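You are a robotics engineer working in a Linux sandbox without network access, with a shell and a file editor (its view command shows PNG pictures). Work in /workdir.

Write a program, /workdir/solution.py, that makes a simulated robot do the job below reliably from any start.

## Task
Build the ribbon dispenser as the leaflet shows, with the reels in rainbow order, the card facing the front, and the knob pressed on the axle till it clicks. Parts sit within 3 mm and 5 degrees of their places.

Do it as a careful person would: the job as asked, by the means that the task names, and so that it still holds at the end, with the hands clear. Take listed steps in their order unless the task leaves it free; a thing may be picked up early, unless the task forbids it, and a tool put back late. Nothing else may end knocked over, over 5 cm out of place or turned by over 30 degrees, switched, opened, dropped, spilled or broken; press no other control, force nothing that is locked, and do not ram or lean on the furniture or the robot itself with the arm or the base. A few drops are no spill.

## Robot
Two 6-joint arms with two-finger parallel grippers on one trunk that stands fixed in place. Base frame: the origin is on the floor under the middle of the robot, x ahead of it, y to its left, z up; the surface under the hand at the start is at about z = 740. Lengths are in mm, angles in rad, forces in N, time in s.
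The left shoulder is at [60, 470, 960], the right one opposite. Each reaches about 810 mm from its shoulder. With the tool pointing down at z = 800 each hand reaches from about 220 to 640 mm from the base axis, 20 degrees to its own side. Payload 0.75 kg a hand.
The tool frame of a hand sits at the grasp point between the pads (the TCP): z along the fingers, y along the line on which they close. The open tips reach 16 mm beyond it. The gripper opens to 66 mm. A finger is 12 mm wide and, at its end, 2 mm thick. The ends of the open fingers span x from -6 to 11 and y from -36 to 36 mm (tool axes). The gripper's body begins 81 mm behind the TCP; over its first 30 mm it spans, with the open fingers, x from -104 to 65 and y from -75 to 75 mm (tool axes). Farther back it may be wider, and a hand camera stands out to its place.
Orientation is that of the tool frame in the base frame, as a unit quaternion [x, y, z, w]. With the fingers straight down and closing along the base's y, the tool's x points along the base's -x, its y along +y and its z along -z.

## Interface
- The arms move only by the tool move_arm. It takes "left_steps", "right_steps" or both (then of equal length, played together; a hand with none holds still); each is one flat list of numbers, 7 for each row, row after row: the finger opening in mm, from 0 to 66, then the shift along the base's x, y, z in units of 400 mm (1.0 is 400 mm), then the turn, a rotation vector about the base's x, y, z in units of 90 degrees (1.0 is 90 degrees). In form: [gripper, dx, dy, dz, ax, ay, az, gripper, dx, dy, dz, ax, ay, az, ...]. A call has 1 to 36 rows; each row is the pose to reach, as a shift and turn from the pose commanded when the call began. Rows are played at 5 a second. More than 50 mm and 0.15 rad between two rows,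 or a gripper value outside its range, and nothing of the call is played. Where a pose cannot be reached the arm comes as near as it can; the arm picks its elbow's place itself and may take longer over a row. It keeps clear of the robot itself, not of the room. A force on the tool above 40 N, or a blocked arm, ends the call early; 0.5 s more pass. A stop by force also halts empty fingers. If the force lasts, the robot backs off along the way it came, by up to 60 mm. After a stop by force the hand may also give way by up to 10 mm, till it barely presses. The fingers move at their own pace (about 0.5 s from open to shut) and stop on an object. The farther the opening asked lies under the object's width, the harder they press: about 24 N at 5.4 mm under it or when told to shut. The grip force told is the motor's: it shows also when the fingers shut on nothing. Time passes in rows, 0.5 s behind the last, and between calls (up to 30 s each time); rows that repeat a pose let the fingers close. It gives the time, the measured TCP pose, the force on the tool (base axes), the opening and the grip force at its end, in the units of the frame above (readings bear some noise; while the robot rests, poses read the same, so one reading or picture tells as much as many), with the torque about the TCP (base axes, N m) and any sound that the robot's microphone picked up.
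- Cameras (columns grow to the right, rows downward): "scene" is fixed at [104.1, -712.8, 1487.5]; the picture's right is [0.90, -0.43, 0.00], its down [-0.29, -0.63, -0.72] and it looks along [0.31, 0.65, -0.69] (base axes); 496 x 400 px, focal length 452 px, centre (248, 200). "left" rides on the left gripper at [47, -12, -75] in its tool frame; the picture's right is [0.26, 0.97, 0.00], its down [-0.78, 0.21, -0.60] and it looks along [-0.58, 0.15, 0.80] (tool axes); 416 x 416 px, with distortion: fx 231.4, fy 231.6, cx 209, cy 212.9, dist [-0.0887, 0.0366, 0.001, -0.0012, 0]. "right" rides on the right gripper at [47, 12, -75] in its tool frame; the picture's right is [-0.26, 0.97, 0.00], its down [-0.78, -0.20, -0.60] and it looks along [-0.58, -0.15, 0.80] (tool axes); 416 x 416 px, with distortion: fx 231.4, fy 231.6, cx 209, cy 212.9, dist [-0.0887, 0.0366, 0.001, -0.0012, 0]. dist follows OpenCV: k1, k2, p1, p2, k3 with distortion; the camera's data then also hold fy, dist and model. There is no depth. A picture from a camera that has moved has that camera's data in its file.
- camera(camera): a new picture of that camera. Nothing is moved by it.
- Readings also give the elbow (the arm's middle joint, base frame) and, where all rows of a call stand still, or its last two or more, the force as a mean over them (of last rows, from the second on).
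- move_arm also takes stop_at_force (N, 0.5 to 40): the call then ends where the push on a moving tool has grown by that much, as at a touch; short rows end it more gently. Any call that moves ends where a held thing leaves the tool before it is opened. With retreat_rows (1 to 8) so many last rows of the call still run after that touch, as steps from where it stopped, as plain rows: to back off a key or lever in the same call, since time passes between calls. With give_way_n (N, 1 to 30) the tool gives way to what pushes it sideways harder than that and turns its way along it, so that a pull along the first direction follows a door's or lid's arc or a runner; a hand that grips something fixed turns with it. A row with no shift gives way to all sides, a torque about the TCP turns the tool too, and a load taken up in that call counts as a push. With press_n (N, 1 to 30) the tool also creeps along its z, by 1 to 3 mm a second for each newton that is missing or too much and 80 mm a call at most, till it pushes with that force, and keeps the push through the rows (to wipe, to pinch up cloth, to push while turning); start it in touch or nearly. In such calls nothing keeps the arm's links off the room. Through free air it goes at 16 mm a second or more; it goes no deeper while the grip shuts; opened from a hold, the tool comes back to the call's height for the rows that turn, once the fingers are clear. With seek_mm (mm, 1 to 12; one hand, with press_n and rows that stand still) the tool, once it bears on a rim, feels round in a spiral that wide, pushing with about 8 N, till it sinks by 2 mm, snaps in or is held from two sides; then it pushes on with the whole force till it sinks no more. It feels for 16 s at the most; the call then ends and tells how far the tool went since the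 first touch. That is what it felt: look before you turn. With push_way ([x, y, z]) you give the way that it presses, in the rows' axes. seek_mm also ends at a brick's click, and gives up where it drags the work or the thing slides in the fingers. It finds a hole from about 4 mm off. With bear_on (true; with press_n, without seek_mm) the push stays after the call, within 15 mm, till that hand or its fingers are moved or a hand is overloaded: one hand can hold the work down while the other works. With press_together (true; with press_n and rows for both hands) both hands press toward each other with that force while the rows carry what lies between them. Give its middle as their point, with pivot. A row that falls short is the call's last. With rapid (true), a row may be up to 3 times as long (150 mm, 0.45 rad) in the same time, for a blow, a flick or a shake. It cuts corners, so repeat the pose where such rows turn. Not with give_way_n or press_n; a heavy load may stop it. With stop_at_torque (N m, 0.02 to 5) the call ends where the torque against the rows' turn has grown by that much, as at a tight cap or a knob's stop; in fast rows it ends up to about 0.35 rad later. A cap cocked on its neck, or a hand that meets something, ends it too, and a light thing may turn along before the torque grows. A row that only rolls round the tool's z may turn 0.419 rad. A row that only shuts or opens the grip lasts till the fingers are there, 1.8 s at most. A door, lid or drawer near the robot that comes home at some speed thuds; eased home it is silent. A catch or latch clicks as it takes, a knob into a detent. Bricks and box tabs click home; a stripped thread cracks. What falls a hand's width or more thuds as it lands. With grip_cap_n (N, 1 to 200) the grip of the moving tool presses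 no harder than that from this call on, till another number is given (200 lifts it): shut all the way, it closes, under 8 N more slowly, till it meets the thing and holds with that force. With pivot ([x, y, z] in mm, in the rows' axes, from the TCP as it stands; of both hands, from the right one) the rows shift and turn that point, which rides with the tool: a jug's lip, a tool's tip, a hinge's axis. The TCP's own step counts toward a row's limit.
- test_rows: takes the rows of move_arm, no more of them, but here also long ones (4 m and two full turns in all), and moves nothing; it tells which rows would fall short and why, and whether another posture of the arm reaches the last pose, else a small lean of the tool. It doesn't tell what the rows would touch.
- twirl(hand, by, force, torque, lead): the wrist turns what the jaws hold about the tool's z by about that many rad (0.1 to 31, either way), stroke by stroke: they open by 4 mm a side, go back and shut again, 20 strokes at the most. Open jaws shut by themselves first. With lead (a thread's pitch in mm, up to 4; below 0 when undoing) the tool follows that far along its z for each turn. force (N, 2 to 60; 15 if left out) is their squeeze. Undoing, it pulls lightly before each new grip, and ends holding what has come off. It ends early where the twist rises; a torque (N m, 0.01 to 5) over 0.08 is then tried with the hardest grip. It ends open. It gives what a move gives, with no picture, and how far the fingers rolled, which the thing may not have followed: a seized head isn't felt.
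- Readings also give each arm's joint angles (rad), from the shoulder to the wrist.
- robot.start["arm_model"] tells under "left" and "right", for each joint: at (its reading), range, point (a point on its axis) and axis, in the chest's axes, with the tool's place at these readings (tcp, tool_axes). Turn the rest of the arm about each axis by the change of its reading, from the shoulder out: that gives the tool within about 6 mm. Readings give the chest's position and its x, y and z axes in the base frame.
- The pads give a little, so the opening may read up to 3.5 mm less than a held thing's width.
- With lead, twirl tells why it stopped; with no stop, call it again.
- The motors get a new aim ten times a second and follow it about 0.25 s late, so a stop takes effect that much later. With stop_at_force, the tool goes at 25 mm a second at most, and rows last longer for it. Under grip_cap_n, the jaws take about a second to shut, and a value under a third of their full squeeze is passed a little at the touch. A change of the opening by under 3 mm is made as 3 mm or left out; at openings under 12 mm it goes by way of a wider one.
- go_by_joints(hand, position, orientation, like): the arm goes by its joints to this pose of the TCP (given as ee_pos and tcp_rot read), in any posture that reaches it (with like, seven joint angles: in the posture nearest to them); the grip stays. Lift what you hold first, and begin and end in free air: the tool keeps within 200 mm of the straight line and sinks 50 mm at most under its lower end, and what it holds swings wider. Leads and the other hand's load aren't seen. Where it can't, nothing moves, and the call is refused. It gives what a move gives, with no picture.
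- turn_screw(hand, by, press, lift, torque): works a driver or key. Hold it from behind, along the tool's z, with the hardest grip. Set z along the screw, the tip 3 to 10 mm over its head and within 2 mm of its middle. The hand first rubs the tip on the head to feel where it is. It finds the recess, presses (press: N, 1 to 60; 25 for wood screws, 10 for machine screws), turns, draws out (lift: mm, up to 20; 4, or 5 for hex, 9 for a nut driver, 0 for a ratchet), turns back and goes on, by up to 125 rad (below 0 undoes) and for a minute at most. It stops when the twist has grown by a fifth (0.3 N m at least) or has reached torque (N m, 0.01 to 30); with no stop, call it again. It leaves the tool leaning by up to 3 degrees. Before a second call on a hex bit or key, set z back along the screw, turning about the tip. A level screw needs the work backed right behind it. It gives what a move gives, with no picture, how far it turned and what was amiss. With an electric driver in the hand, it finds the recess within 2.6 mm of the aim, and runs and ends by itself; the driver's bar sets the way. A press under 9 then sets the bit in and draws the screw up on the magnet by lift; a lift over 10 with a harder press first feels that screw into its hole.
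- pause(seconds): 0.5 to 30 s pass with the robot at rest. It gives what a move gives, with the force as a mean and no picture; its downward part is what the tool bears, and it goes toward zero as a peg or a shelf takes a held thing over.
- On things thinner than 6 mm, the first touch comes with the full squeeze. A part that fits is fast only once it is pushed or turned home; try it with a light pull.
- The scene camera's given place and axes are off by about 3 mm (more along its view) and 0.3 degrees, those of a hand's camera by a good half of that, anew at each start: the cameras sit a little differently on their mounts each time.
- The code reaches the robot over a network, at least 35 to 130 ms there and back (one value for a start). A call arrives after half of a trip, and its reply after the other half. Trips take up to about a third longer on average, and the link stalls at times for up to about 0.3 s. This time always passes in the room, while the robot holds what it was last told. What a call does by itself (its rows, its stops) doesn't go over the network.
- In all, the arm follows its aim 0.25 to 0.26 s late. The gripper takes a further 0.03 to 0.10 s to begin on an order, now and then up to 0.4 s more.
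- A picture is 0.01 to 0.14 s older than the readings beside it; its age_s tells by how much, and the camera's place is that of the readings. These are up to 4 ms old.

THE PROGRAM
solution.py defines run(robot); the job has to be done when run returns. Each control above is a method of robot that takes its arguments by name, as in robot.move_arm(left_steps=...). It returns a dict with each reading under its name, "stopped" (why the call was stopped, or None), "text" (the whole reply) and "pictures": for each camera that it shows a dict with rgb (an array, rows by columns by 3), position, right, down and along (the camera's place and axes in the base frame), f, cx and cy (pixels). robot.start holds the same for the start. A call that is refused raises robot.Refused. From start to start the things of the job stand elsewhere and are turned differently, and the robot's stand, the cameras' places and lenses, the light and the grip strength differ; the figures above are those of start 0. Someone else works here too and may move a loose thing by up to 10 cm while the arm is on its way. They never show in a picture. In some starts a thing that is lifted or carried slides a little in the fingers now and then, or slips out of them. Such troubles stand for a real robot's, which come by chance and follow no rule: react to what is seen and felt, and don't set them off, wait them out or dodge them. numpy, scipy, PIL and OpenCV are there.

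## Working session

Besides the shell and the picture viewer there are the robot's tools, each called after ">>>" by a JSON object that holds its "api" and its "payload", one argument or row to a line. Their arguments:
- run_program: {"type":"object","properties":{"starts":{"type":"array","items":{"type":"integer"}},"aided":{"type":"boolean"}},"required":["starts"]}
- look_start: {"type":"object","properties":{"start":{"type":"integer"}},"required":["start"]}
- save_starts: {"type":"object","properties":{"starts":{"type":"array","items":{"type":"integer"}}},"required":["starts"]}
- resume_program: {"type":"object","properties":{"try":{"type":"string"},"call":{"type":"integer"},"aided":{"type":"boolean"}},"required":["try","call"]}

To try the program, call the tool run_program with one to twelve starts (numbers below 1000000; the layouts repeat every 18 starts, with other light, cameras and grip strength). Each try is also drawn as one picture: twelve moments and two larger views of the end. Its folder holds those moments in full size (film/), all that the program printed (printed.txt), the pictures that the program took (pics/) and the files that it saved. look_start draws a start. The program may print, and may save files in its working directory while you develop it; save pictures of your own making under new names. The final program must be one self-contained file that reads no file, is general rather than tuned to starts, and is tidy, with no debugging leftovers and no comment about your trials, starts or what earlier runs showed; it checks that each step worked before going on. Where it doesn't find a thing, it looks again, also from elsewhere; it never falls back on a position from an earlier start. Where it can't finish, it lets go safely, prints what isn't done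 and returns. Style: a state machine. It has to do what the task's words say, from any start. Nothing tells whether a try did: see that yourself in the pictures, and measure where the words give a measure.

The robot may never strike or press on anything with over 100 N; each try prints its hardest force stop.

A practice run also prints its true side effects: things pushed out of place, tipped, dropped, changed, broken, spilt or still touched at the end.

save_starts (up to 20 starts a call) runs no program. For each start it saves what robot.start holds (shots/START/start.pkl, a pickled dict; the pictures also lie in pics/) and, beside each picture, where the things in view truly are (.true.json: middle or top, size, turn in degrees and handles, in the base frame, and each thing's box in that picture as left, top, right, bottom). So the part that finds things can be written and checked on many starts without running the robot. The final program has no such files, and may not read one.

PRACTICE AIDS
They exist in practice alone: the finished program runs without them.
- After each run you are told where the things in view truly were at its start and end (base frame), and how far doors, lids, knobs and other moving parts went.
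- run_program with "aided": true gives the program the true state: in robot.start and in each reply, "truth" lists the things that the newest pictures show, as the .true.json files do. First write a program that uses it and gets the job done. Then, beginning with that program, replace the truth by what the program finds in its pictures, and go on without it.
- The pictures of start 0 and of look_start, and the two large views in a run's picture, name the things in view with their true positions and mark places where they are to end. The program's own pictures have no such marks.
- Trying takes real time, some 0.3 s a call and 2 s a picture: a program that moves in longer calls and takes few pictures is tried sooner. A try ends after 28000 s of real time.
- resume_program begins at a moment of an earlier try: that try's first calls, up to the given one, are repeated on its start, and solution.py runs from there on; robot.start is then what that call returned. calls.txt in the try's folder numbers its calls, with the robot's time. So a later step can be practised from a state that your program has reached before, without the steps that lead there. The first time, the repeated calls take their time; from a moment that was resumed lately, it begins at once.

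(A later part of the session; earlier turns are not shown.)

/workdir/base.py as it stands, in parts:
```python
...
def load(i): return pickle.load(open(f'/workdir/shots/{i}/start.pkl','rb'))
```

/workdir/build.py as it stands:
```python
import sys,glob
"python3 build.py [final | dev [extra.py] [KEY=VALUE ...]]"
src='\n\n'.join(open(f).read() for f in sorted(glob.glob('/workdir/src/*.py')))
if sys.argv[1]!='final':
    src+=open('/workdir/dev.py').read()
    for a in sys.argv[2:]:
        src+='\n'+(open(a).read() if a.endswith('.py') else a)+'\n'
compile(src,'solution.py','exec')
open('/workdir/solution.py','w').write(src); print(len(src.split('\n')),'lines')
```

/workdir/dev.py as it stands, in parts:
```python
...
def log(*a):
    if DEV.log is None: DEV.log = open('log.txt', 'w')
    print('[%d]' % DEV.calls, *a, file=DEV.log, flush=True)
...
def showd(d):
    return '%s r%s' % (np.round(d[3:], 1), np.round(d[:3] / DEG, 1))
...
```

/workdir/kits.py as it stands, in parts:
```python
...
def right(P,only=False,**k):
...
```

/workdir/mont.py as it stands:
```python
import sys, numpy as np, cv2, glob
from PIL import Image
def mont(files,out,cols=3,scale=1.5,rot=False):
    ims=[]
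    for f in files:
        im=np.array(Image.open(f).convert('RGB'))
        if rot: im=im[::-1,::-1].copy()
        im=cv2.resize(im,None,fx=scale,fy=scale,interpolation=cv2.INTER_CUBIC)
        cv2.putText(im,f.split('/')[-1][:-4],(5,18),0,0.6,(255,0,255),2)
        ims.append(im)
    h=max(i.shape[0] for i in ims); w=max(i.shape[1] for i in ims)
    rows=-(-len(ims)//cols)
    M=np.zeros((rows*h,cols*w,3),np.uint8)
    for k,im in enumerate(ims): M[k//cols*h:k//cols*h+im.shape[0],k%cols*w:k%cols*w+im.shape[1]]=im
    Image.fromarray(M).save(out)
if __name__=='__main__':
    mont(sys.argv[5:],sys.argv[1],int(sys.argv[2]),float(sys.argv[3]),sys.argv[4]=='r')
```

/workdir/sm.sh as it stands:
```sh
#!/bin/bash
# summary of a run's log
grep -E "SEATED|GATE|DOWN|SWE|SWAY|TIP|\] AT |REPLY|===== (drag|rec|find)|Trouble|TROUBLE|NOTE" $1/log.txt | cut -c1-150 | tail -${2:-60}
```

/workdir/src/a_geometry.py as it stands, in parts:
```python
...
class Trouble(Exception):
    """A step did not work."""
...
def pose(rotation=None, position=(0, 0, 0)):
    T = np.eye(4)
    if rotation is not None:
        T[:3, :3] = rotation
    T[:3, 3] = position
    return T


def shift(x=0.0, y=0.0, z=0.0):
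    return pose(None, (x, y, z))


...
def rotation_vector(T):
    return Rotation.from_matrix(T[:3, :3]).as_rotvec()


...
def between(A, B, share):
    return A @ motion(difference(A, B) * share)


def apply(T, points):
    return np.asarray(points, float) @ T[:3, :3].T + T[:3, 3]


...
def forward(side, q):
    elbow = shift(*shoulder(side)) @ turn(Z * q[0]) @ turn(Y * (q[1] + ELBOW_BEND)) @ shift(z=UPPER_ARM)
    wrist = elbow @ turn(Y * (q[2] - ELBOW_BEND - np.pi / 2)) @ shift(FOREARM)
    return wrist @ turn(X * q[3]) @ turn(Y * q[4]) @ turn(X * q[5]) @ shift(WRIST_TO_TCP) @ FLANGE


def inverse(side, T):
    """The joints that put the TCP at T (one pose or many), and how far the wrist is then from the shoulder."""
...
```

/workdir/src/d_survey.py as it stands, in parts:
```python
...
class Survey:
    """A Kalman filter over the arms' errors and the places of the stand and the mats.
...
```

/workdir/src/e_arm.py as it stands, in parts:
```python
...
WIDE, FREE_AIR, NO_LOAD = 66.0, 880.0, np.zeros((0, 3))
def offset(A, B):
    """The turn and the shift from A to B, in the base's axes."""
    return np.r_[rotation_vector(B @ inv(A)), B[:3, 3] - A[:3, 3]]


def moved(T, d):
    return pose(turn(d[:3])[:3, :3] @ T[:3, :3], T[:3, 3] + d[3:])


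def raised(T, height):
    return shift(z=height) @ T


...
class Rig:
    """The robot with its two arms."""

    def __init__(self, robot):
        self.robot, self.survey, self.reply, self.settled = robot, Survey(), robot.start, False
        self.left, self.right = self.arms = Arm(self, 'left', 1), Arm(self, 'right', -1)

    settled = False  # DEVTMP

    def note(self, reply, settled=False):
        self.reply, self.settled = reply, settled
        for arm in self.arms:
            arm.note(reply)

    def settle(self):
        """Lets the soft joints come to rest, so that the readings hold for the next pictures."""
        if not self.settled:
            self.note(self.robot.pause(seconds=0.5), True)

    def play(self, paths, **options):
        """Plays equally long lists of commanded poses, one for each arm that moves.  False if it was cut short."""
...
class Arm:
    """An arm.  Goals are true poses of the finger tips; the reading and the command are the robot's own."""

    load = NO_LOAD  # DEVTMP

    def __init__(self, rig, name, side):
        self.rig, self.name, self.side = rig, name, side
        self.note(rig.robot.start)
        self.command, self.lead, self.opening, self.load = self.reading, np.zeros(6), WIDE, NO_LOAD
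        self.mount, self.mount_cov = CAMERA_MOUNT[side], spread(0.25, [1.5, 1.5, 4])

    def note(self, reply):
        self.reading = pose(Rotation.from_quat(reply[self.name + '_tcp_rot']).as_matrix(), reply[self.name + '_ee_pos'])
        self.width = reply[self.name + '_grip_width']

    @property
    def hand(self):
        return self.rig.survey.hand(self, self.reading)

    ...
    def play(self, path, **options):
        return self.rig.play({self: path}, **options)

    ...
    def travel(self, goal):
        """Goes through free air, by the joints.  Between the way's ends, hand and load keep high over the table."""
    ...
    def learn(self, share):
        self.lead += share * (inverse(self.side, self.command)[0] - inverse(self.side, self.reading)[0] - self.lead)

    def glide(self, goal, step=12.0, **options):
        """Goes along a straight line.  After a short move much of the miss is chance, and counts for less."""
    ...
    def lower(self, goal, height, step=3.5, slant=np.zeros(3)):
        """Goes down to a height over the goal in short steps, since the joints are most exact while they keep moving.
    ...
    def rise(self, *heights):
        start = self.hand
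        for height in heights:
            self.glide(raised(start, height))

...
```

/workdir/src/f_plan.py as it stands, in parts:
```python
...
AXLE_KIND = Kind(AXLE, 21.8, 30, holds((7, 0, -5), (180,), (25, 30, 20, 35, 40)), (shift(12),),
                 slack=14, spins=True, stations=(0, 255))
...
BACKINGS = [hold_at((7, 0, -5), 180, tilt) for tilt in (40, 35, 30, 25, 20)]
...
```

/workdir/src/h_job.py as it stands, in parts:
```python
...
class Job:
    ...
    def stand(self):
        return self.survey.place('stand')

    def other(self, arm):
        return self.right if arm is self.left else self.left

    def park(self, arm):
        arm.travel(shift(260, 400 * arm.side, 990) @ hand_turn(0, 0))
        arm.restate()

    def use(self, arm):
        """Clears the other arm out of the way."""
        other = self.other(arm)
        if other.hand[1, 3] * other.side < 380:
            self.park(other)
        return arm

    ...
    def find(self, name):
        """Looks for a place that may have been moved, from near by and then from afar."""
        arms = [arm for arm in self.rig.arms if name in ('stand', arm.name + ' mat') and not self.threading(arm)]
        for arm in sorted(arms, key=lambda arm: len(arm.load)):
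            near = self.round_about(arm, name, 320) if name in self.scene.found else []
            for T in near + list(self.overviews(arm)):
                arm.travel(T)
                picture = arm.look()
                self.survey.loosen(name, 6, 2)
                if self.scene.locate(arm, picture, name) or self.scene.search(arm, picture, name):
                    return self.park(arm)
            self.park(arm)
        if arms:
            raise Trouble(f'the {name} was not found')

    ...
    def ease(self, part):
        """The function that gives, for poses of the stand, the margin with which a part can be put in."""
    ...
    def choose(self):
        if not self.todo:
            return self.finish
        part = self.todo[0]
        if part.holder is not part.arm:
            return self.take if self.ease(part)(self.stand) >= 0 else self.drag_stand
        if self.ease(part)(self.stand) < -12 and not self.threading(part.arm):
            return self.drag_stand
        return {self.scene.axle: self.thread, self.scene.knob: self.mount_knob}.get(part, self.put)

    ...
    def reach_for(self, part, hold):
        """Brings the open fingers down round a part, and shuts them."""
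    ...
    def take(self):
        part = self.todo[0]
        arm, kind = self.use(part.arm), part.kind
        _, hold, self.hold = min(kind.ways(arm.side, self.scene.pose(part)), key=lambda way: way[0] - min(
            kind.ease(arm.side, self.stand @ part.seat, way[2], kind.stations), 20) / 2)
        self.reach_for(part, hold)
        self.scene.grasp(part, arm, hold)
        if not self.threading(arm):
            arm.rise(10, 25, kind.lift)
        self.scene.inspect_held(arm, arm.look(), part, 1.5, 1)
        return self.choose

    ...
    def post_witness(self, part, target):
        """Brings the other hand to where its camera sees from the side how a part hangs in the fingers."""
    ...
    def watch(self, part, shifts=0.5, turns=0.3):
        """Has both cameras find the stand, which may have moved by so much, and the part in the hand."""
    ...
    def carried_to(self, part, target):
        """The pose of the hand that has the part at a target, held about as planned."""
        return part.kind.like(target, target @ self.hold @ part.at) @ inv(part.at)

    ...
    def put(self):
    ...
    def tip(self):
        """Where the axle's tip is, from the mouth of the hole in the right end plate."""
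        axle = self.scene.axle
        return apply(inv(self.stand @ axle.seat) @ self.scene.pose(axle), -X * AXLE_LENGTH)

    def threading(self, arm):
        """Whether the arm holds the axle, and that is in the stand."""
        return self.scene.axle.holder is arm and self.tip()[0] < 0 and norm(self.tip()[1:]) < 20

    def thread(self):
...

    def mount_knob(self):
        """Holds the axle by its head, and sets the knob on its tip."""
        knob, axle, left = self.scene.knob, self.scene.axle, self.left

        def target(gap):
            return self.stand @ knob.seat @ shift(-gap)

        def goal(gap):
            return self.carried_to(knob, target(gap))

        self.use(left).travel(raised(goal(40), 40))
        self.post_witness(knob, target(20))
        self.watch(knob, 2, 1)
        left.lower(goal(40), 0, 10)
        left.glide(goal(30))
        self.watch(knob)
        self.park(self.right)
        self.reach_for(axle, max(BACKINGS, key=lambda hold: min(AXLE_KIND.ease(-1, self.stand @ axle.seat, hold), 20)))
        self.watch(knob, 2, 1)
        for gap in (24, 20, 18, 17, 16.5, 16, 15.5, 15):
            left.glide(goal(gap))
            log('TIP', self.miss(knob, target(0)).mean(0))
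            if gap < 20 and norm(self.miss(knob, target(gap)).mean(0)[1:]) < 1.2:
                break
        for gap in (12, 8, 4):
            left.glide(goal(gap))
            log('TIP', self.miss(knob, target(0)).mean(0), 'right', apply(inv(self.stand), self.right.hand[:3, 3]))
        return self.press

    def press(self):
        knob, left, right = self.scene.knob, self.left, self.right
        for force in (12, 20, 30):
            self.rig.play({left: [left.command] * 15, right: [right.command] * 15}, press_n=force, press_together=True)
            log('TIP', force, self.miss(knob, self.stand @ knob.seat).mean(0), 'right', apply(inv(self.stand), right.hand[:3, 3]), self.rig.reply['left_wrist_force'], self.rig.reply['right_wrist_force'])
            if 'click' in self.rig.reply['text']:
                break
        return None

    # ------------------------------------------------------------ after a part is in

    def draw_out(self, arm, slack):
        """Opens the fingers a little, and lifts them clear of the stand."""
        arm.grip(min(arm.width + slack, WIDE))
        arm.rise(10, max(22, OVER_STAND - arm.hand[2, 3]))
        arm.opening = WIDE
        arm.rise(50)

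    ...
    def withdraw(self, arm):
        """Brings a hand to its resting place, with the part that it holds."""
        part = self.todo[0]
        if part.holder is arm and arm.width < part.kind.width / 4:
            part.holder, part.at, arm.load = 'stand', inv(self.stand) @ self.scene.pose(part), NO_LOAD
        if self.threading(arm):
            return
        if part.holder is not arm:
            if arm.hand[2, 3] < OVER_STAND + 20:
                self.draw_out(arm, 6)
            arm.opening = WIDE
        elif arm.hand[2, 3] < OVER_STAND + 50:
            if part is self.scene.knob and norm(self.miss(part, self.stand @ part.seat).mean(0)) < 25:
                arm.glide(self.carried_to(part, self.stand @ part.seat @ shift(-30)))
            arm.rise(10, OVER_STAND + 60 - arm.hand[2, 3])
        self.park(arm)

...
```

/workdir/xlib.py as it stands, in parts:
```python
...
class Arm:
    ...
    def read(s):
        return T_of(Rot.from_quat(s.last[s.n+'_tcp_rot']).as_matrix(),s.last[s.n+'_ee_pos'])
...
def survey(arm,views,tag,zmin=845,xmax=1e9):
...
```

```bash
cd /workdir && cat runs/030_start18/log.txt | cut -c1-220 | sed 's/  */ /g'
```

```text
[1143] ===== press knob t=0 real 0
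[1143] TIP before dist 125.2 knob [-11. -0.1 -2.2] right [114.2 21.4 33.7] [-1.7, 6.2, 1.1] [-1.5, -0.6, 6.3] None
[1144] REPLY move_arm | heard: snap
[1144] TIP 12 dist 115.8 knob [-0.7 3.7 -1.3] right [115.1 22. 33.3] [-7.5, 20.0, 0.5] [-4.7, -5.9, 9.7] snap
[1145] TIP pause dist 115.8 knob [-0.5 4.1 -1.1] right [115.2 22.1 33.3] [-5.5, 18.8, 0.3] [-5.9, -8.1, 9.5] None
[1146] TIP pull dist 115.5 knob [-0.2 4.3 -0.5] right [115.3 22.1 33.3] [-0.2, 14.2, -0.1] [3.2, 3.3, 6.9] None
[1147] TIP pull dist 115.7 knob [ 1.3 4.3 -0.5] right [117. 22. 33.6] [3.5, 7.5, -0.7] [7.1, 6.3, 6.0] None
[1148] TIP pull dist 115.3 knob [3.7 3.7 0.4] right [119. 21.8 33.6] [8.3, 2.5, -2.1] [7.8, 7.4, 4.6] None
[1149] TIP pull dist 115.2 knob [6.2 3.1 0.8] right [121.5 21.1 33.5] [5.2, 0.7, -2.7] [8.2, 10.1, 2.4] None
[1150] TIP pull dist 115.0 knob [8.3 1.6 0.9] right [123.3 20.2 33.3] [8.0, -3.3, -4.2] [10.0, 10.6, 1.2] None
```

```bash
cd /workdir && python3 - <<'E'
import re
def sub(f, a, b):
    s=open(f).read(); assert s.count(a)==1, (f, a, s.count(a)); open(f,'w').write(s.replace(a,b))
sub('src/e_arm.py', """        self.robot, self.survey, self.reply, self.settled = robot, Survey(), robot.start, False
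""", """        self.robot, self.survey, self.reply, self.settled, self.clicks = robot, Survey(), robot.start, False, 0
""")
sub('src/e_arm.py', """    settled = False  # DEVTMP
""", """    clicks = 0  # DEVTMP
""")
sub('src/e_arm.py', """    load = NO_LOAD  # DEVTMP

""", "")
sub('src/e_arm.py', """        self.reply, self.settled = reply, settled
""", """        self.reply, self.settled = reply, settled
        self.clicks += any(sound in str(reply.get('heard')) for sound in ('snap', 'click'))
""")
sub('src/e_arm.py', """        self.width = reply[self.name + '_grip_width']
""", """        self.width, self.force = reply[self.name + '_grip_width'], np.array(reply[self.name + '_wrist_force'])
""")
s=open('src/h_job.py').read()
a=s.index("    def mount_knob(self):"); b=s.index("    # ------------------------------------------------------------ after a part is in")
s=s[:a]+'''    def mount_knob(self):
        """Holds the axle by its head, and sets the knob on its tip."""
        knob, axle, left = self.scene.knob, self.scene.axle, self.left

        def target(gap):
            return self.stand @ knob.seat @ shift(-gap)

        def goal(gap):
            return self.carried_to(knob, target(gap))

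        if not self.captive(knob):
            self.use(left).travel(raised(goal(34), 38))
            self.post_witness(knob, raised(target(34), 20))
            self.watch(knob, 2, 1)
            self.park(self.right)
        self.reach_for(axle, max(BACKINGS, key=lambda hold: min(AXLE_KIND.ease(-1, self.stand @ axle.seat, hold), 20)))
        if not self.captive(knob):
            self.watch(knob, 2, 1)
            left.lower(goal(26), 0, 6, self.stand[:3, 0] * -0.2)
            self.watch(knob)
            for gap in (22, 19, 18, 17, 16.5, 16, 15.5, 15):
                left.glide(goal(gap))
                log('TIP', self.miss(knob, target(0)).mean(0))
                if gap < 20 and norm(self.miss(knob, target(gap)).mean(0)[1:]) < 1.2:
                    break
            for gap in (12, 8, 4):
                left.glide(goal(gap))
                log('TIP', self.miss(knob, target(0)).mean(0), 'right', apply(inv(self.stand), self.right.hand[:3, 3]))
        return self.press

    def press(self):
        """One hand presses, harder and harder till the knob clicks, while the other holds against it."""
        arm, along, clicks = self.left, self.stand[:3, 0], self.rig.clicks
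        for force in (13, 17, 22, 28):
            whole = arm.play([arm.command] * 16, press_n=force, push_way=(along * arm.side).tolist())
            self.rig.settle()
            log('TIP', force, self.miss(self.scene.knob, self.stand @ self.scene.knob.seat).mean(0), 'right', apply(inv(self.stand), self.right.hand[:3, 3]), self.left.force, self.right.force)
            if self.rig.clicks > clicks:
                break
            arm = arm if whole else self.other(arm)
        for _ in range(12):
            if (self.right.force - self.left.force) @ along < 0:
                break
            arm.play([shift(*along * -4 * arm.side) @ arm.command] * 2)
            log('TIP ease', self.miss(self.scene.knob, self.stand @ self.scene.knob.seat).mean(0), 'right', apply(inv(self.stand), self.right.hand[:3, 3]), self.left.force, self.right.force)
        for arm in self.rig.arms:
            arm.learn(1)
        if self.rig.clicks == clicks:
            raise Trouble('the knob did not click')
        self.scene.axle.at = self.scene.axle.seat
        self.survey.put('stand', shift(*self.stand[:3, :3] @ self.miss(self.scene.knob, self.stand @ self.scene.knob.seat).mean(0)) @ self.stand, 4, 2)
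        self.draw_out(self.right, AXLE_KIND.slack)
        return self.let_go

'''+s[b:]
s=s.replace('''    def threading(self, arm):
        """Whether the arm holds the axle, and that is in the stand."""
        return self.scene.axle.holder is arm and self.tip()[0] < 0 and norm(self.tip()[1:]) < 20
''','''    def captive(self, part):
        """Whether a part can't be lifted: the axle once it is in the stand, the knob once it is on the axle."""
        if part is self.scene.knob:
            miss = self.miss(part, self.stand @ part.seat).mean(0)
            return miss[0] > -10 and norm(miss[1:]) < 20
        return part is self.scene.axle and self.tip()[0] < 0 and norm(self.tip()[1:]) < 20

    def tied(self, arm):
        return self.todo[0].holder is arm and self.captive(self.todo[0])
''')
s=s.replace("not self.threading(arm)]","not self.tied(arm)]").replace("self.threading(part.arm)","self.captive(part)")
s=s.replace("""        if not self.threading(arm):
            arm.rise(10, 25""","""        if not self.captive(part):
            arm.rise(10, 25""")
s=s.replace("""        if self.threading(arm):
            return
""","""        if self.tied(arm):
            return
""")
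s=s.replace("self.threading(arm)","self.captive(axle)")
open('src/h_job.py','w').write(s)
E
grep -n threading src/*.py; python3 build.py dev "RESUME='/workdir/runs/026_start18/ck/1098.pkl'"
```

```text
1782 lines
```

>>> {"api": "resume_program", "payload": {
  "try": "026_start18",
  "call": 1098
}}

```text
start 18: the program ran to its end; ended at 1631 s after 241 calls; force stops 1, the hardest at 40 N; side effects: rb knob is still touched; picture: runs/031_start18/film.png
truly, at the start (base frame, mm): ribbon stand middle [409.0, -47.0, 776.0], turned 149.0 degrees; ribbon reel middle [515.0, 331.0, 772.0], turned 179.0 degrees; ribbon reel middle [419.0, 272.0, 772.0], turned 179.0 degrees; ribbon reel middle [514.0, 211.0, 772.0], turned 179.0 degrees; ribbon reel middle [420.0, 392.0, 772.0], turned 179.0 degrees; ribbon reel middle [419.0, 212.0, 772.0], turned 179.0 degrees; ribbon reel middle [514.0, 271.0, 772.0], turned 179.0 degrees; ribbon reel middle [420.0, 332.0, 772.0], turned 179.0 degrees; ribbon reel middle [515.0, 391.0, 772.0], turned 179.0 degrees; plywood divider middle [525.0, -212.0, 782.0], turned 2.0 degrees; plywood divider middle [526.0, -250.0, 782.0], turned 2.0 degrees; plywood divider middle [528.0, -288.0, 782.0], turned 2.0 degrees; plywood divider middle [529.0, -326.0, 782.0], turned 2.0 degrees; plywood divider middle [530.0, -364.0, 782.0], turned 2.0 degrees; plywood divider middle [532.0, -402.0, 782.0], turned 2.0 degrees; axle rod middle [438.0, -329.0, 763.0], turned -178.0 degrees
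truly, at the end (base frame, mm): ribbon stand middle [504.0, 49.0, 779.0], turned -115.0 degrees; ribbon reel middle [561.0, 119.0, 782.0], turned -25.0 degrees; ribbon reel middle [549.0, 97.0, 782.0], turned -25.0 degrees; ribbon reel middle [538.0, 74.0, 782.0], turned -25.0 degrees; ribbon reel middle [529.0, 51.0, 782.0], turned 155.0 degrees; ribbon reel middle [519.0, 28.0, 782.0], turned 155.0 degrees; ribbon reel middle [508.0, 5.0, 782.0], turned 155.0 degrees; ribbon reel middle [496.0, -16.0, 782.0], turned 155.0 degrees; ribbon reel middle [486.0, -40.0, 782.0], turned 155.0 degrees; plywood divider middle [556.0, 108.0, 792.0], turned 155.0 degrees; plywood divider middle [545.0, 85.0, 792.0], turned 155.0 degrees; plywood divider middle [535.0, 62.0, 792.0], turned 155.0 degrees; plywood divider middle [524.0, 40.0, 792.0], turned 155.0 degrees; plywood divider middle [514.0, 17.0, 792.0], turned 155.0 degrees; plywood divider middle [503.0, -6.0, 792.0], turned 155.0 degrees; plywood divider middle [492.0, -28.0, 792.0], turned 155.0 degrees
Trouble: the knob did not click.
Trouble: the knob did not click.
Trouble: the stand is not where it was.
Trouble: the stand is not where it was.
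Trouble: the stand is not where it was.
Trouble: the stand is not where it was.
Not done: knob, guide bar, card
calls 1339 sim 1630 s, real 271 s
```

```bash
cd /workdir && ./sm.sh runs/031_start18 70; cat runs/031_start18/printed.txt | tail
```

```text
[1133] TIP [-21.4  -3.2  -2.1]
[1134] TIP [-18.9  -0.1  -3.1]
[1135] TIP [-18.   -0.4  -3.2]
[1136] TIP [-17.8  -0.7  -3.1]
[1137] TIP [-16.8  -1.1  -3.3]
[1138] TIP [-16.3  -0.6  -1.8]
[1139] TIP [-15.7   0.5  -0.1]
[1140] TIP [-11.7  -0.3   0.2] right [114.5  20.8  33.4]
[1141] TIP [-10.7  -0.3  -0. ] right [114.6  20.8  33.4]
[1142] TIP [-3.1 -0.   1.3] right [114.6  20.8  33.4]
[1144] TIP 13 [-1.4  6.4  0.6] right [116.1  22.1  32.8] [-6.6 18.3  3.7] [-3.5 -5.6  8.5]
[1146] TIP 17 [-0.4  9.8  0.3] right [116.8  22.6  33. ] [-4.9 22.5  4.8] [-4.7 -7.3  9.6]
[1148] TIP 22 [ 0.4 15.6  0. ] right [118.   23.4  32.9] [-7.2 27.9  4. ] [-5.1 -8.1  9. ]
[1149] REPLY move_arm stopped in row 16 (left hand): the arm was blocked; the commanded pose is now the measured one | 
[1150] TIP 28 [ 3.1 25.9 -0.6] right [118.8  24.8  33.1] [ 3.8 -0.8  1.1] [1.9 1.  1.2]
[1150] TROUBLE the knob did not click
[1150] ===== recover knob t=1334 real 60
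[1209] TIP [-21.7   0.6  -1.6]
[1210] TIP [-19.7   0.6  -1.9]
[1211] TIP [-18.4   0.4  -2.1]
[1212] TIP [-17.1  -1.   -5.7]
[1213] TIP [-16.8  -1.3  -6.1]
[1214] TIP [-16.6  -1.7  -6.4]
[1215] TIP [-15.7  -2.   -6.2]
[1216] TIP [-14.6  -2.6  -5.5]
[1217] TIP [-12.1  -1.5  -1.2] right [119.5  21.2  32.7]
[1218] TIP [-8.3 -1.4 -0.3] right [119.5  21.2  32.7]
[1219] TIP [-4.5  0.   1.1] right [119.5  21.3  32.6]
[1221] TIP 13 [ 2.7 11.9  0.1] right [121.1  22.9  32. ] [ 4.  17.4 -2. ] [-4.  -6.2  7.9]
[1223] TIP 17 [ 4.3 18.1  1.8] right [122.   23.6  31.7] [ 3.4 23.4 -1.9] [-4.8 -9.3  8.7]
[1224] REPLY move_arm stopped in row 16 (left hand): the arm was blocked; the commanded pose is now the measured one | 
[1225] TIP 22 [ 6.8 25.1  5.5] right [123.2  24.6  32. ] [-4.4  0.7 -1.5] [1.5 1.2 0.5]
[1226] REPLY move_arm stopped in row 16 (right hand): the force on the tool passed its limit at 40 N (the readings are fro | 
[1227] TIP 28 [-31.5  31.7   1.2] right [82.8 43.  30.9] [-4.   0.7 -0.1] [2.7 1.6 1.3]
[1227] TROUBLE the knob did not click
[1227] ===== recover knob t=1445 real 158
[1261] ===== drag_stand knob t=1508 real 205
[1264] TROUBLE the stand is not where it was
[1264] ===== recover knob t=1513 real 208
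[1286] ===== drag_stand knob t=1547 real 225
[1289] TROUBLE the stand is not where it was
[1289] ===== recover knob t=1552 real 228
[1311] ===== drag_stand knob t=1586 real 246
[1314] TROUBLE the stand is not where it was
[1314] ===== recover knob t=1591 real 249
[1336] ===== drag_stand knob t=1625 real 267
[1339] TROUBLE the stand is not where it was
Trouble: the knob did not click.
Trouble: the knob did not click.
Trouble: the stand is not where it was.
Trouble: the stand is not where it was.
Trouble: the stand is not where it was.
Trouble: the stand is not where it was.
Not done: knob, guide bar, card
calls 1339 sim 1630 s, real 271 s
```

```bash
cd /workdir && cat > t40.py <<'E'
import pickle,sys,numpy as np
src='\n'.join(open('src/'+f).read() for f in ('a_geometry.py',))
exec(src)
np.set_printoptions(suppress=True,precision=2,linewidth=200)
def off(A,B): return np.r_[rotation_vector(B@inv(A)),B[:3,3]-A[:3,3]]
def jac(side,q):
    T=forward(side,q); return np.array([off(T,forward(side,q+1e-5*e))/1e-5 for e in np.eye(6)])
for run in sys.argv[1:]:
  r=pickle.load(open(f'runs/{run}/rec.pkl','rb'))
  for name,side in (('left',1),('right',-1)):
    A=[];B=[]
    for c in r:
        d=c[3]
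        if c[1]!='move_arm' or '_cmd' not in d or name+'_steps' not in c[2] or d['stopped']: continue
        T=pose(Rotation.from_quat(d[name+'_tcp_rot']).as_matrix(),d[name+'_ee_pos'])
        q=inverse(side,T)[0]; qc=inverse(side,d['_cmd'][name])[0]
        J=jac(side,q); w=np.r_[d[name+'_ft_torque'],np.array(d[name+'_wrist_force'])/1000]
        A.append(qc-q); B.append(-J@w)
    A=np.array(A);B=np.array(B)
    for j in range(6):
        p=np.polyfit(A[:,j],B[:,j],1); res=B[:,j]-np.polyval(p,A[:,j])
        print(run,name,j,'k %.1f off %.2f'%tuple(p),'lead sd %.4f res %.2f corr %.2f'%(A[:,j].std(),res.std(),np.corrcoef(A[:,j],B[:,j])[0,1]))
E
python3 t40.py 026_start18
```

```text
026_start18 left 0 k 55.4 off 0.04 lead sd 0.0030 res 0.43 corr 0.36
026_start18 left 1 k 78.4 off 1.56 lead sd 0.0170 res 1.04 corr 0.79
026_start18 left 2 k 160.7 off 1.25 lead sd 0.0067 res 1.43 corr 0.60
026_start18 left 3 k -1.6 off 0.00 lead sd 0.0050 res 0.20 corr -0.04
026_start18 left 4 k 38.6 off 0.05 lead sd 0.0054 res 1.02 corr 0.20
026_start18 left 5 k 0.9 off -0.00 lead sd 0.0059 res 0.04 corr 0.14
026_start18 right 0 k 47.5 off -0.04 lead sd 0.0029 res 0.48 corr 0.28
026_start18 right 1 k 86.3 off 1.85 lead sd 0.0151 res 1.14 corr 0.75
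026_start18 right 2 k 206.1 off 0.63 lead sd 0.0068 res 1.42 corr 0.70
026_start18 right 3 k 6.5 off -0.05 lead sd 0.0068 res 0.21 corr 0.21
026_start18 right 4 k -2.8 off -0.01 lead sd 0.0059 res 0.92 corr -0.02
026_start18 right 5 k 2.2 off -0.00 lead sd 0.0076 res 0.05 corr 0.31
```

```bash
cd /workdir && cat > t40.py <<'E'
import pickle,sys,numpy as np
exec(open('src/a_geometry.py').read())
np.set_printoptions(suppress=True,precision=2,linewidth=200)
def off(A,B): return np.r_[rotation_vector(B@inv(A)),B[:3,3]-A[:3,3]]
def jac(side,q):
    T=forward(side,q); return np.array([off(T,forward(side,q+1e-5*e))/1e-5 for e in np.eye(6)])
for run in sys.argv[1:]:
  r=pickle.load(open(f'runs/{run}/rec.pkl','rb'))
  for name,side in (('left',1),('right',-1)):
    A=[];B=[];last=None
    for c in r:
        d=c[3]
        if c[1]!='move_arm' or '_cmd' not in d or name+'_steps' not in c[2] or d['stopped'] or 'press_n' in c[2]:
            if c[1] in('go_by_joints','move_arm'): last=None
            continue
        T=pose(Rotation.from_quat(d[name+'_tcp_rot']).as_matrix(),d[name+'_ee_pos'])
        q=np.array(d[name+'_joint angles'])[[0,1,3,4,5,6]]
        q=inverse(side,T)[0]; qc=inverse(side,d['_cmd'][name])[0]
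        J=jac(side,q); w=np.r_[d[name+'_ft_torque'],np.array(d[name+'_wrist_force'])/1000]
        cur=(qc-q,-J@w,q)
        if last is not None and norm(q-last[2])<0.08:
            A.append(cur[0]-last[0]); B.append(cur[1]-last[1])
            if len(r)<40: print(c[0],name,A[-1]*100,B[-1])
        last=cur
    A=np.array(A);B=np.array(B)
    for j in range(6):
        k=A[:,j]@B[:,j]/(A[:,j]@A[:,j]); res=B[:,j]-k*A[:,j]
        print(run,name,j,'k %.1f'%k,'lead sd %.4f res %.2f corr %.2f'%(A[:,j].std(),res.std(),np.corrcoef(A[:,j],B[:,j])[0,1]))
E
python3 t40.py 026_start18 030_start18
```

```text
026_start18 left 0 k 22.1 lead sd 0.0012 res 0.46 corr 0.06
026_start18 left 1 k 65.9 lead sd 0.0120 res 1.12 corr 0.57
026_start18 left 2 k 87.3 lead sd 0.0039 res 1.55 corr 0.21
026_start18 left 3 k 16.3 lead sd 0.0031 res 0.17 corr 0.29
026_start18 left 4 k 64.7 lead sd 0.0048 res 0.85 corr 0.35
026_start18 left 5 k 1.4 lead sd 0.0036 res 0.04 corr 0.13
026_start18 right 0 k 48.9 lead sd 0.0015 res 0.55 corr 0.13
026_start18 right 1 k 99.5 lead sd 0.0094 res 0.86 corr 0.74
026_start18 right 2 k 71.5 lead sd 0.0036 res 1.30 corr 0.18
026_start18 right 3 k 3.1 lead sd 0.0063 res 0.15 corr 0.13
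026_start18 right 4 k 44.9 lead sd 0.0049 res 0.63 corr 0.34
026_start18 right 5 k 1.1 lead sd 0.0068 res 0.05 corr 0.16
1147 left [ 0.8  -0.28  0.53  0.13  0.15  0.64] [ 1.7   0.77  1.78  0.82  1.   -0.03]
1148 left [ 0.8   0.07 -0.09  0.81  0.34 -0.09] [0.4  0.36 1.64 0.69 1.24 0.11]
1149 left [ 0.98 -0.06  0.18  0.3   0.31  0.58] [ 1.65 -0.45 -0.57  0.23 -0.25  0.01]
1150 left [ 0.75  0.08 -0.45  0.94  0.37 -0.05] [ 0.62 -0.05  0.95  0.5   0.85  0.09]
030_start18 left 0 k 134.0 lead sd 0.0009 res 0.53 corr 0.58
030_start18 left 1 k -180.2 lead sd 0.0015 res 0.39 corr -0.53
030_start18 left 2 k 53.3 lead sd 0.0036 res 0.94 corr 0.08
030_start18 left 3 k 73.3 lead sd 0.0034 res 0.34 corr -0.07
030_start18 left 4 k 217.6 lead sd 0.0009 res 0.62 corr -0.12
030_start18 left 5 k -3.4 lead sd 0.0034 res 0.05 corr -0.98
1147 right [-0.01 -0.13  0.06 -1.23  0.29  1.28] [ 0.33  0.4   1.66 -0.12  0.75  0.01]
1148 right [-0.04 -0.27  0.52  0.28 -0.43 -0.42] [-0.22 -0.47  0.11  0.01  0.06  0.06]
1149 right [-0.08  0.01 -0.27 -1.18  0.35  0.92] [-0.79 -0.82  0.11 -0.15 -0.05 -0.07]
1150 right [-0.28 -0.13  0.04 -0.27  0.3   0.22] [ 0.47 -0.28  0.36  0.01  0.29  0.  ]
030_start18 right 0 k -77.0 lead sd 0.0011 res 0.47 corr -0.41
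030_start18 right 1 k 98.3 lead sd 0.0010 res 0.48 corr -0.27
030_start18 right 2 k 43.1 lead sd 0.0028 res 0.66 corr -0.07
030_start18 right 3 k 10.6 lead sd 0.0063 res 0.03 corr 0.94
030_start18 right 4 k 54.2 lead sd 0.0032 res 0.30 corr 0.32
030_start18 right 5 k -2.4 lead sd 0.0066 res 0.04 corr -0.62
```

```bash
cd /workdir && python3 - <<'E'
s=open('src/h_job.py').read()
a=s.index("    def press(self):"); b=s.index("    # ------------------------------------------------------------ after a part is in")
s=s[:a]+'''    def press(self):
        """Presses the hands together, harder and harder till the knob clicks, and keeps them on the axle's line."""
        arms, along, clicks = self.rig.arms, self.stand[:3, 0], self.rig.clicks
        readings, commands = ({arm: getattr(arm, name) for arm in arms} for name in ('reading', 'command'))
        for force in np.r_[8:24:3, 24:35]:
            paths = {}
            for arm in arms:
                astray = offset(arm.reading, readings[arm])
                advance = np.clip((force + arm.force @ along * arm.side) * 0.4, 0, 4) * (norm(arm.force) < 35)
                astray[3:] += along * (advance * arm.side / 0.7 - astray[3:] @ along)
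                paths[arm] = [moved(arm.command, astray * 0.7)] * 3
            whole = self.rig.play(paths)
            log('TIP', force, self.miss(self.scene.knob, self.stand @ self.scene.knob.seat).mean(0), 'right', apply(inv(self.stand), self.right.hand[:3, 3]), self.left.force @ self.stand[:3, :3], self.right.force @ self.stand[:3, :3], [showd(offset(readings[arm], arm.reading))[-18:] for arm in arms], [offset(commands[arm], arm.command)[3:] @ self.stand[:3, :3] for arm in arms])
            if not whole or self.rig.clicks > clicks:
                break
        if whole:
            eased = {arm: shift(*offset(readings[arm], arm.reading)[3:] - 2 * arm.side * along) @ commands[arm] for arm in arms}
            self.rig.play({arm: [between(arm.command, eased[arm], share) for share in (0.3, 0.6, 0.8, 1, 1)] for arm in arms})
        log('TIP eased', self.miss(self.scene.knob, self.stand @ self.scene.knob.seat).mean(0), 'right', apply(inv(self.stand), self.right.hand[:3, 3]), self.left.force @ self.stand[:3, :3], self.right.force @ self.stand[:3, :3])
        for arm in arms:
            arm.learn(1)
        if self.rig.clicks == clicks:
            raise Trouble('the knob did not click')
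        self.scene.axle.at = self.scene.axle.seat
        self.survey.put('stand', shift(*self.stand[:3, :3] @ self.miss(self.scene.knob, self.stand @ self.scene.knob.seat).mean(0)) @ self.stand, 4, 2)
        self.draw_out(self.right, AXLE_KIND.slack)
        return self.let_go

'''+s[b:]
open('src/h_job.py','w').write(s)
E
python3 build.py dev "RESUME='/workdir/runs/026_start18/ck/1098.pkl'" "STOP=lambda j,s: s=='recover'"
```

```text
1788 lines
```

>>> {"api": "resume_program", "payload": {
  "try": "026_start18",
  "call": 1098
}}

```text
start 18: the program ran to its end; ended at 1506 s after 194 calls; force stops 0; side effects: none; picture: runs/032_start18/film.png
truly, at the start (base frame, mm): ribbon stand middle [409.0, -47.0, 776.0], turned 149.0 degrees; ribbon reel middle [515.0, 331.0, 772.0], turned 179.0 degrees; ribbon reel middle [419.0, 272.0, 772.0], turned 179.0 degrees; ribbon reel middle [514.0, 211.0, 772.0], turned 179.0 degrees; ribbon reel middle [420.0, 392.0, 772.0], turned 179.0 degrees; ribbon reel middle [419.0, 212.0, 772.0], turned 179.0 degrees; ribbon reel middle [514.0, 271.0, 772.0], turned 179.0 degrees; ribbon reel middle [420.0, 332.0, 772.0], turned 179.0 degrees; ribbon reel middle [515.0, 391.0, 772.0], turned 179.0 degrees; plywood divider middle [525.0, -212.0, 782.0], turned 2.0 degrees; plywood divider middle [526.0, -250.0, 782.0], turned 2.0 degrees; plywood divider middle [528.0, -288.0, 782.0], turned 2.0 degrees; plywood divider middle [529.0, -326.0, 782.0], turned 2.0 degrees; plywood divider middle [530.0, -364.0, 782.0], turned 2.0 degrees; plywood divider middle [532.0, -402.0, 782.0], turned 2.0 degrees; axle rod middle [438.0, -329.0, 763.0], turned -178.0 degrees
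truly, at the end (base frame, mm): ribbon stand middle [446.0, 24.0, 776.0], turned -107.0 degrees; ribbon reel middle [492.0, 102.0, 781.0], turned -18.0 degrees; ribbon reel middle [484.0, 79.0, 781.0], turned -17.0 degrees; ribbon reel middle [476.0, 54.0, 781.0], turned -17.0 degrees; ribbon reel middle [471.0, 30.0, 780.0], turned 163.0 degrees; ribbon reel middle [462.0, 6.0, 781.0], turned 163.0 degrees; ribbon reel middle [455.0, -18.0, 781.0], turned 163.0 degrees; ribbon reel middle [447.0, -41.0, 781.0], turned 163.0 degrees; ribbon reel middle [442.0, -66.0, 781.0], turned 163.0 degrees; plywood divider middle [488.0, 90.0, 790.0], turned 163.0 degrees; plywood divider middle [480.0, 66.0, 790.0], turned 163.0 degrees; plywood divider middle [473.0, 42.0, 790.0], turned 163.0 degrees; plywood divider middle [466.0, 18.0, 790.0], turned 163.0 degrees; plywood divider middle [458.0, -8.0, 791.0], turned 163.0 degrees; plywood divider middle [452.0, -29.0, 790.0], turned 163.0 degrees; plywood divider middle [444.0, -54.0, 790.0], turned 163.0 degrees
The dispenser is built.
calls 1292 sim 1506 s, real 136 s
```

```bash
cd /workdir && grep -E "SEATED|GATE|DOWN|SWE|SWAY|TIP|REPLY|TROUBLE|=====" runs/032_start18/log.txt | sed 's/  */ /g; s/array//g' | cut -c1-230 | head -70; cat runs/032_start18/printed.txt | tail
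```

```text
[1098] ===== mount_knob knob t=0 real 0
[1133] TIP [-21.4 -1.2 -0.8]
[1134] TIP [-19.2 -2.2 -1.3]
[1135] TIP [-18. -0.9 -2.1]
[1136] TIP [-17. -1.3 -2.5]
[1137] TIP [-16.5 -1.3 -2.5]
[1138] TIP [-16.5 -0.6 -1.9]
[1139] TIP [-16. 1.1 -0.4]
[1140] TIP [-12.6 0.8 0.6] right [112.5 21.8 34. ]
[1141] TIP [-9.1 0.3 1.2] right [112.4 21.8 34. ]
[1142] TIP [-4.9 -0.5 1.3] right [112.4 21.7 34. ]
[1142] ===== press knob t=1314 real 35
[1143] TIP 8 [-3.6 -0.1 0.6] right [112.4 21.9 33.9] [ -3.2 -10.3 3.1] [ 7. -4.1 5.2] ['.7] r[ 0. -0. -0.]', ' r[-0.1 -0. -0.3]'] [([2., 0., 0.]), ([-2.2, 0. , 0. ])]
[1144] TIP 11 [-3.6 0.4 0.6] right [112.2 21.8 33.9] [-5. -7.5 2.8] [ 8. -2.6 6.7] [' r[ 0.1 -0. 0.3]', ' r[ 0. 0.1 -0.2]'] [([ 5.1, -0.3, 0.5]), ([-3.8, -0.1, 0.1])]
[1145] TIP 14 [-4.1 1. 0. ] right [111.9 21.9 33.7] [-5.8 -5.6 2.7] [20.3 -9.8 10.8] ['.3] r[0.2 0.1 0.6]', ' r[-0.1 0.1 -0.2]'] [([ 8.7, -0.9, 1. ]), ([-6.2, -0.1, 0.1])]
[1146] TIP 17 [-4.3 1.1 -0.3] right [111.9 22.2 33.7] [-8.8 -4.3 2.6] [19. -8.3 10.7] [' r[ 0.3 -0.1 0.7]', ' r[-0.2 0. -0.2]'] [([12.7, -1.9, 1.9]), ([-6.2, -0.2, 0.3])]
[1147] TIP 20 [-4.3 1.3 -0.4] right [111.7 22.2 33.8] [-10.6 -13.1 3.1] [20. -8.6 9.8] [' r[ 0.4 -0. 0.6]', ' r[-0.1 0.1 -0.2]'] [([16.7, -3. , 3. ]), ([-6.6, -0.4, 0.4])]
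[1148] TIP 23 [-4.5 1.3 -0.4] right [111.7 22.3 33.8] [-13.2 -2.6 1.6] [22.9 -8.4 13.2] [' r[ 0.5 -0.1 0.6]', '.3] r[0.1 0.2 0.1]'] [([20.7, -4.2, 4.2]), ([-7.8, -0.6, 0.5])]
[1149] TIP 24 [-4.5 1.3 -0.5] right [111.7 22.4 33.7] [-13.1 0.6 0.9] [22.1 -7.1 12.6] [' r[ 0.4 -0.4 0.2]', ' r[-0. 0.2 0.2]'] [([24.7, -5.4, 5.4]), ([-8.2, -1.1, 0.7])]
[1150] REPLY move_arm | heard: snap
[1150] TIP 25 [-3.4 0.8 -0.2] right [111.6 22.5 33.7] [-16.3 -9.3 1.2] [25.1 -8.7 13. ] [' r[ 0.4 -0.1 0.3]', ' r[-0.2 0.2 0.2]'] [([28.7, -6.6, 6.6]), ([-9.4, -1.6, 0.9])]
[1151] TIP eased [-3.1 1.1 0.1] right [111.5 22.5 33.7] [-1.4 -6.5 3.3] [-2.8 3.7 7. ]
[1155] ===== let_go knob t=1331 real 54
[1159] ===== confirm knob t=1338 real 56
[1161] SEATED knob right []
[1166] SEATED knob left []
[1169] SEATED knob left [[80 61]]
[1169] ===== choose guide bar t=1358 real 63
[1169] ===== take guide bar t=1358 real 63
[1189] ===== choose guide bar t=1383 real 72
[1189] ===== put guide bar t=1383 real 72
[1211] GATE guide bar [-0.1 0.2 15.9]
[1216] DOWN guide bar [-0.2 0.1 0.3]
[1216] ===== let_go guide bar t=1410 real 89
[1220] ===== confirm guide bar t=1417 real 95
[1222] SEATED guide bar left [[98 46 50 49]]
[1222] ===== choose card t=1418 real 96
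[1222] ===== take card t=1418 real 96
[1242] ===== choose card t=1442 real 105
[1242] ===== put card t=1442 real 105
[1265] GATE card [-1. -0.4 9.8]
[1268] SWEEP 5 [0.3 1.8 6.9]
[1269] SWEPT [ 0. -0.2 3.9]
[1271] DOWN card [0.2 0.1 0.2]
[1271] ===== let_go card t=1472 real 124
[1275] ===== confirm card t=1479 real 127
[1277] SEATED card right [[76 69 76]]
[1282] SEATED card left [[87 78 78]]
[1285] SEATED card left [[90 85 83]]
[1288] SEATED card left [[98 89 91]]
[1288] ===== choose t=1500 real 134
[1288] ===== finish t=1500 real 134
The dispenser is built.
calls 1292 sim 1506 s, real 136 s
```

View /workdir/runs/032_start18/film.png

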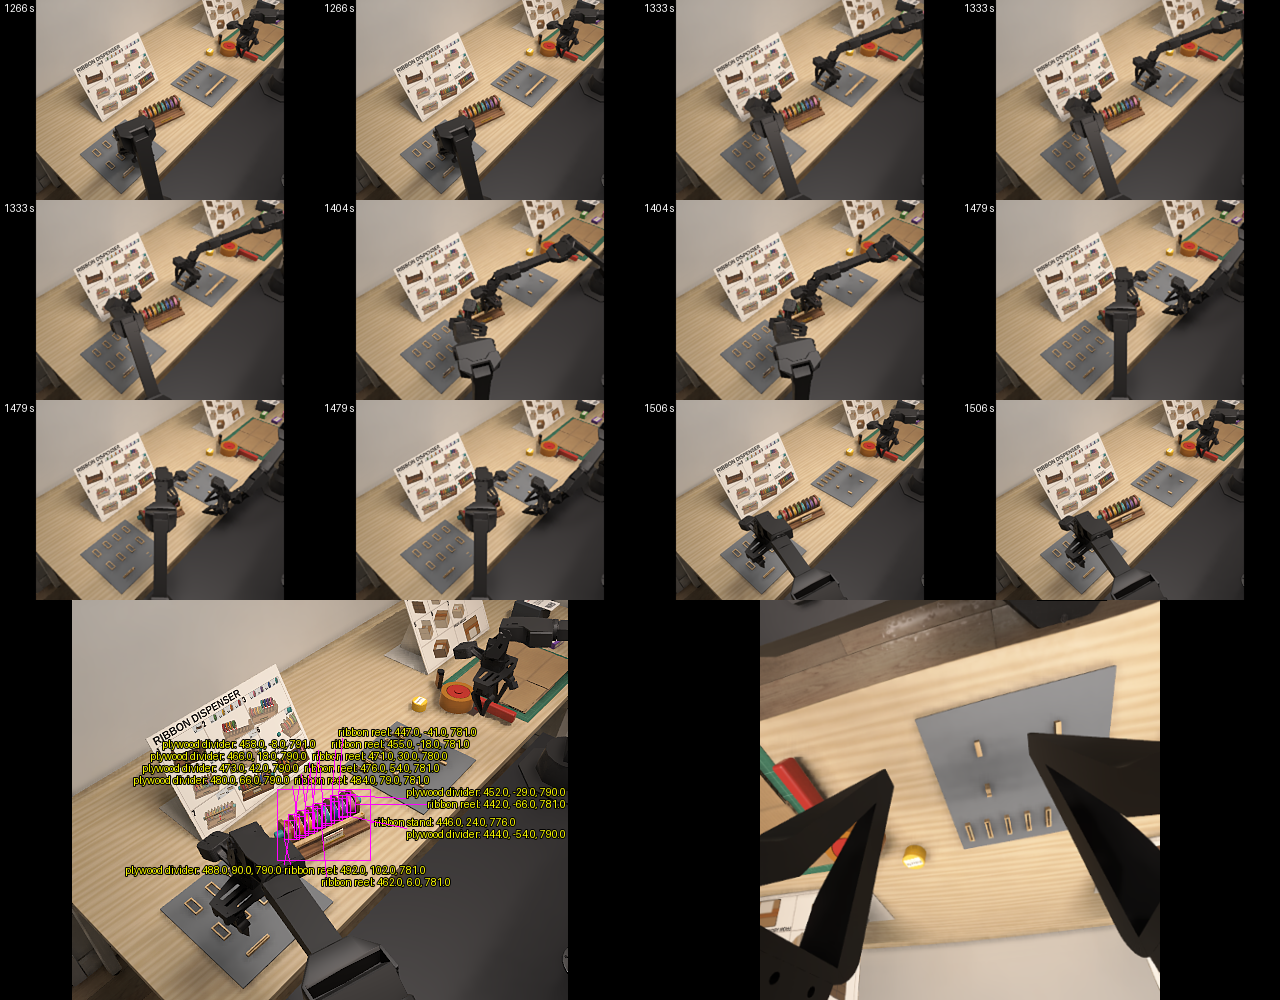

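```bash
cd /workdir && ls runs/032_start18/pics | tail -12; python3 mont.py tmp/m.png 3 1.3 3 $(ls runs/032_start18/pics/*.png | tail -3)
```

```text
1326_left.json
1326_left.png
1327_right.json
1327_right.png
1343_right.json
1343_right.png
1348_left.json
1348_left.png
1351_left.json
1351_left.png
1354_left.json
1354_left.png
```

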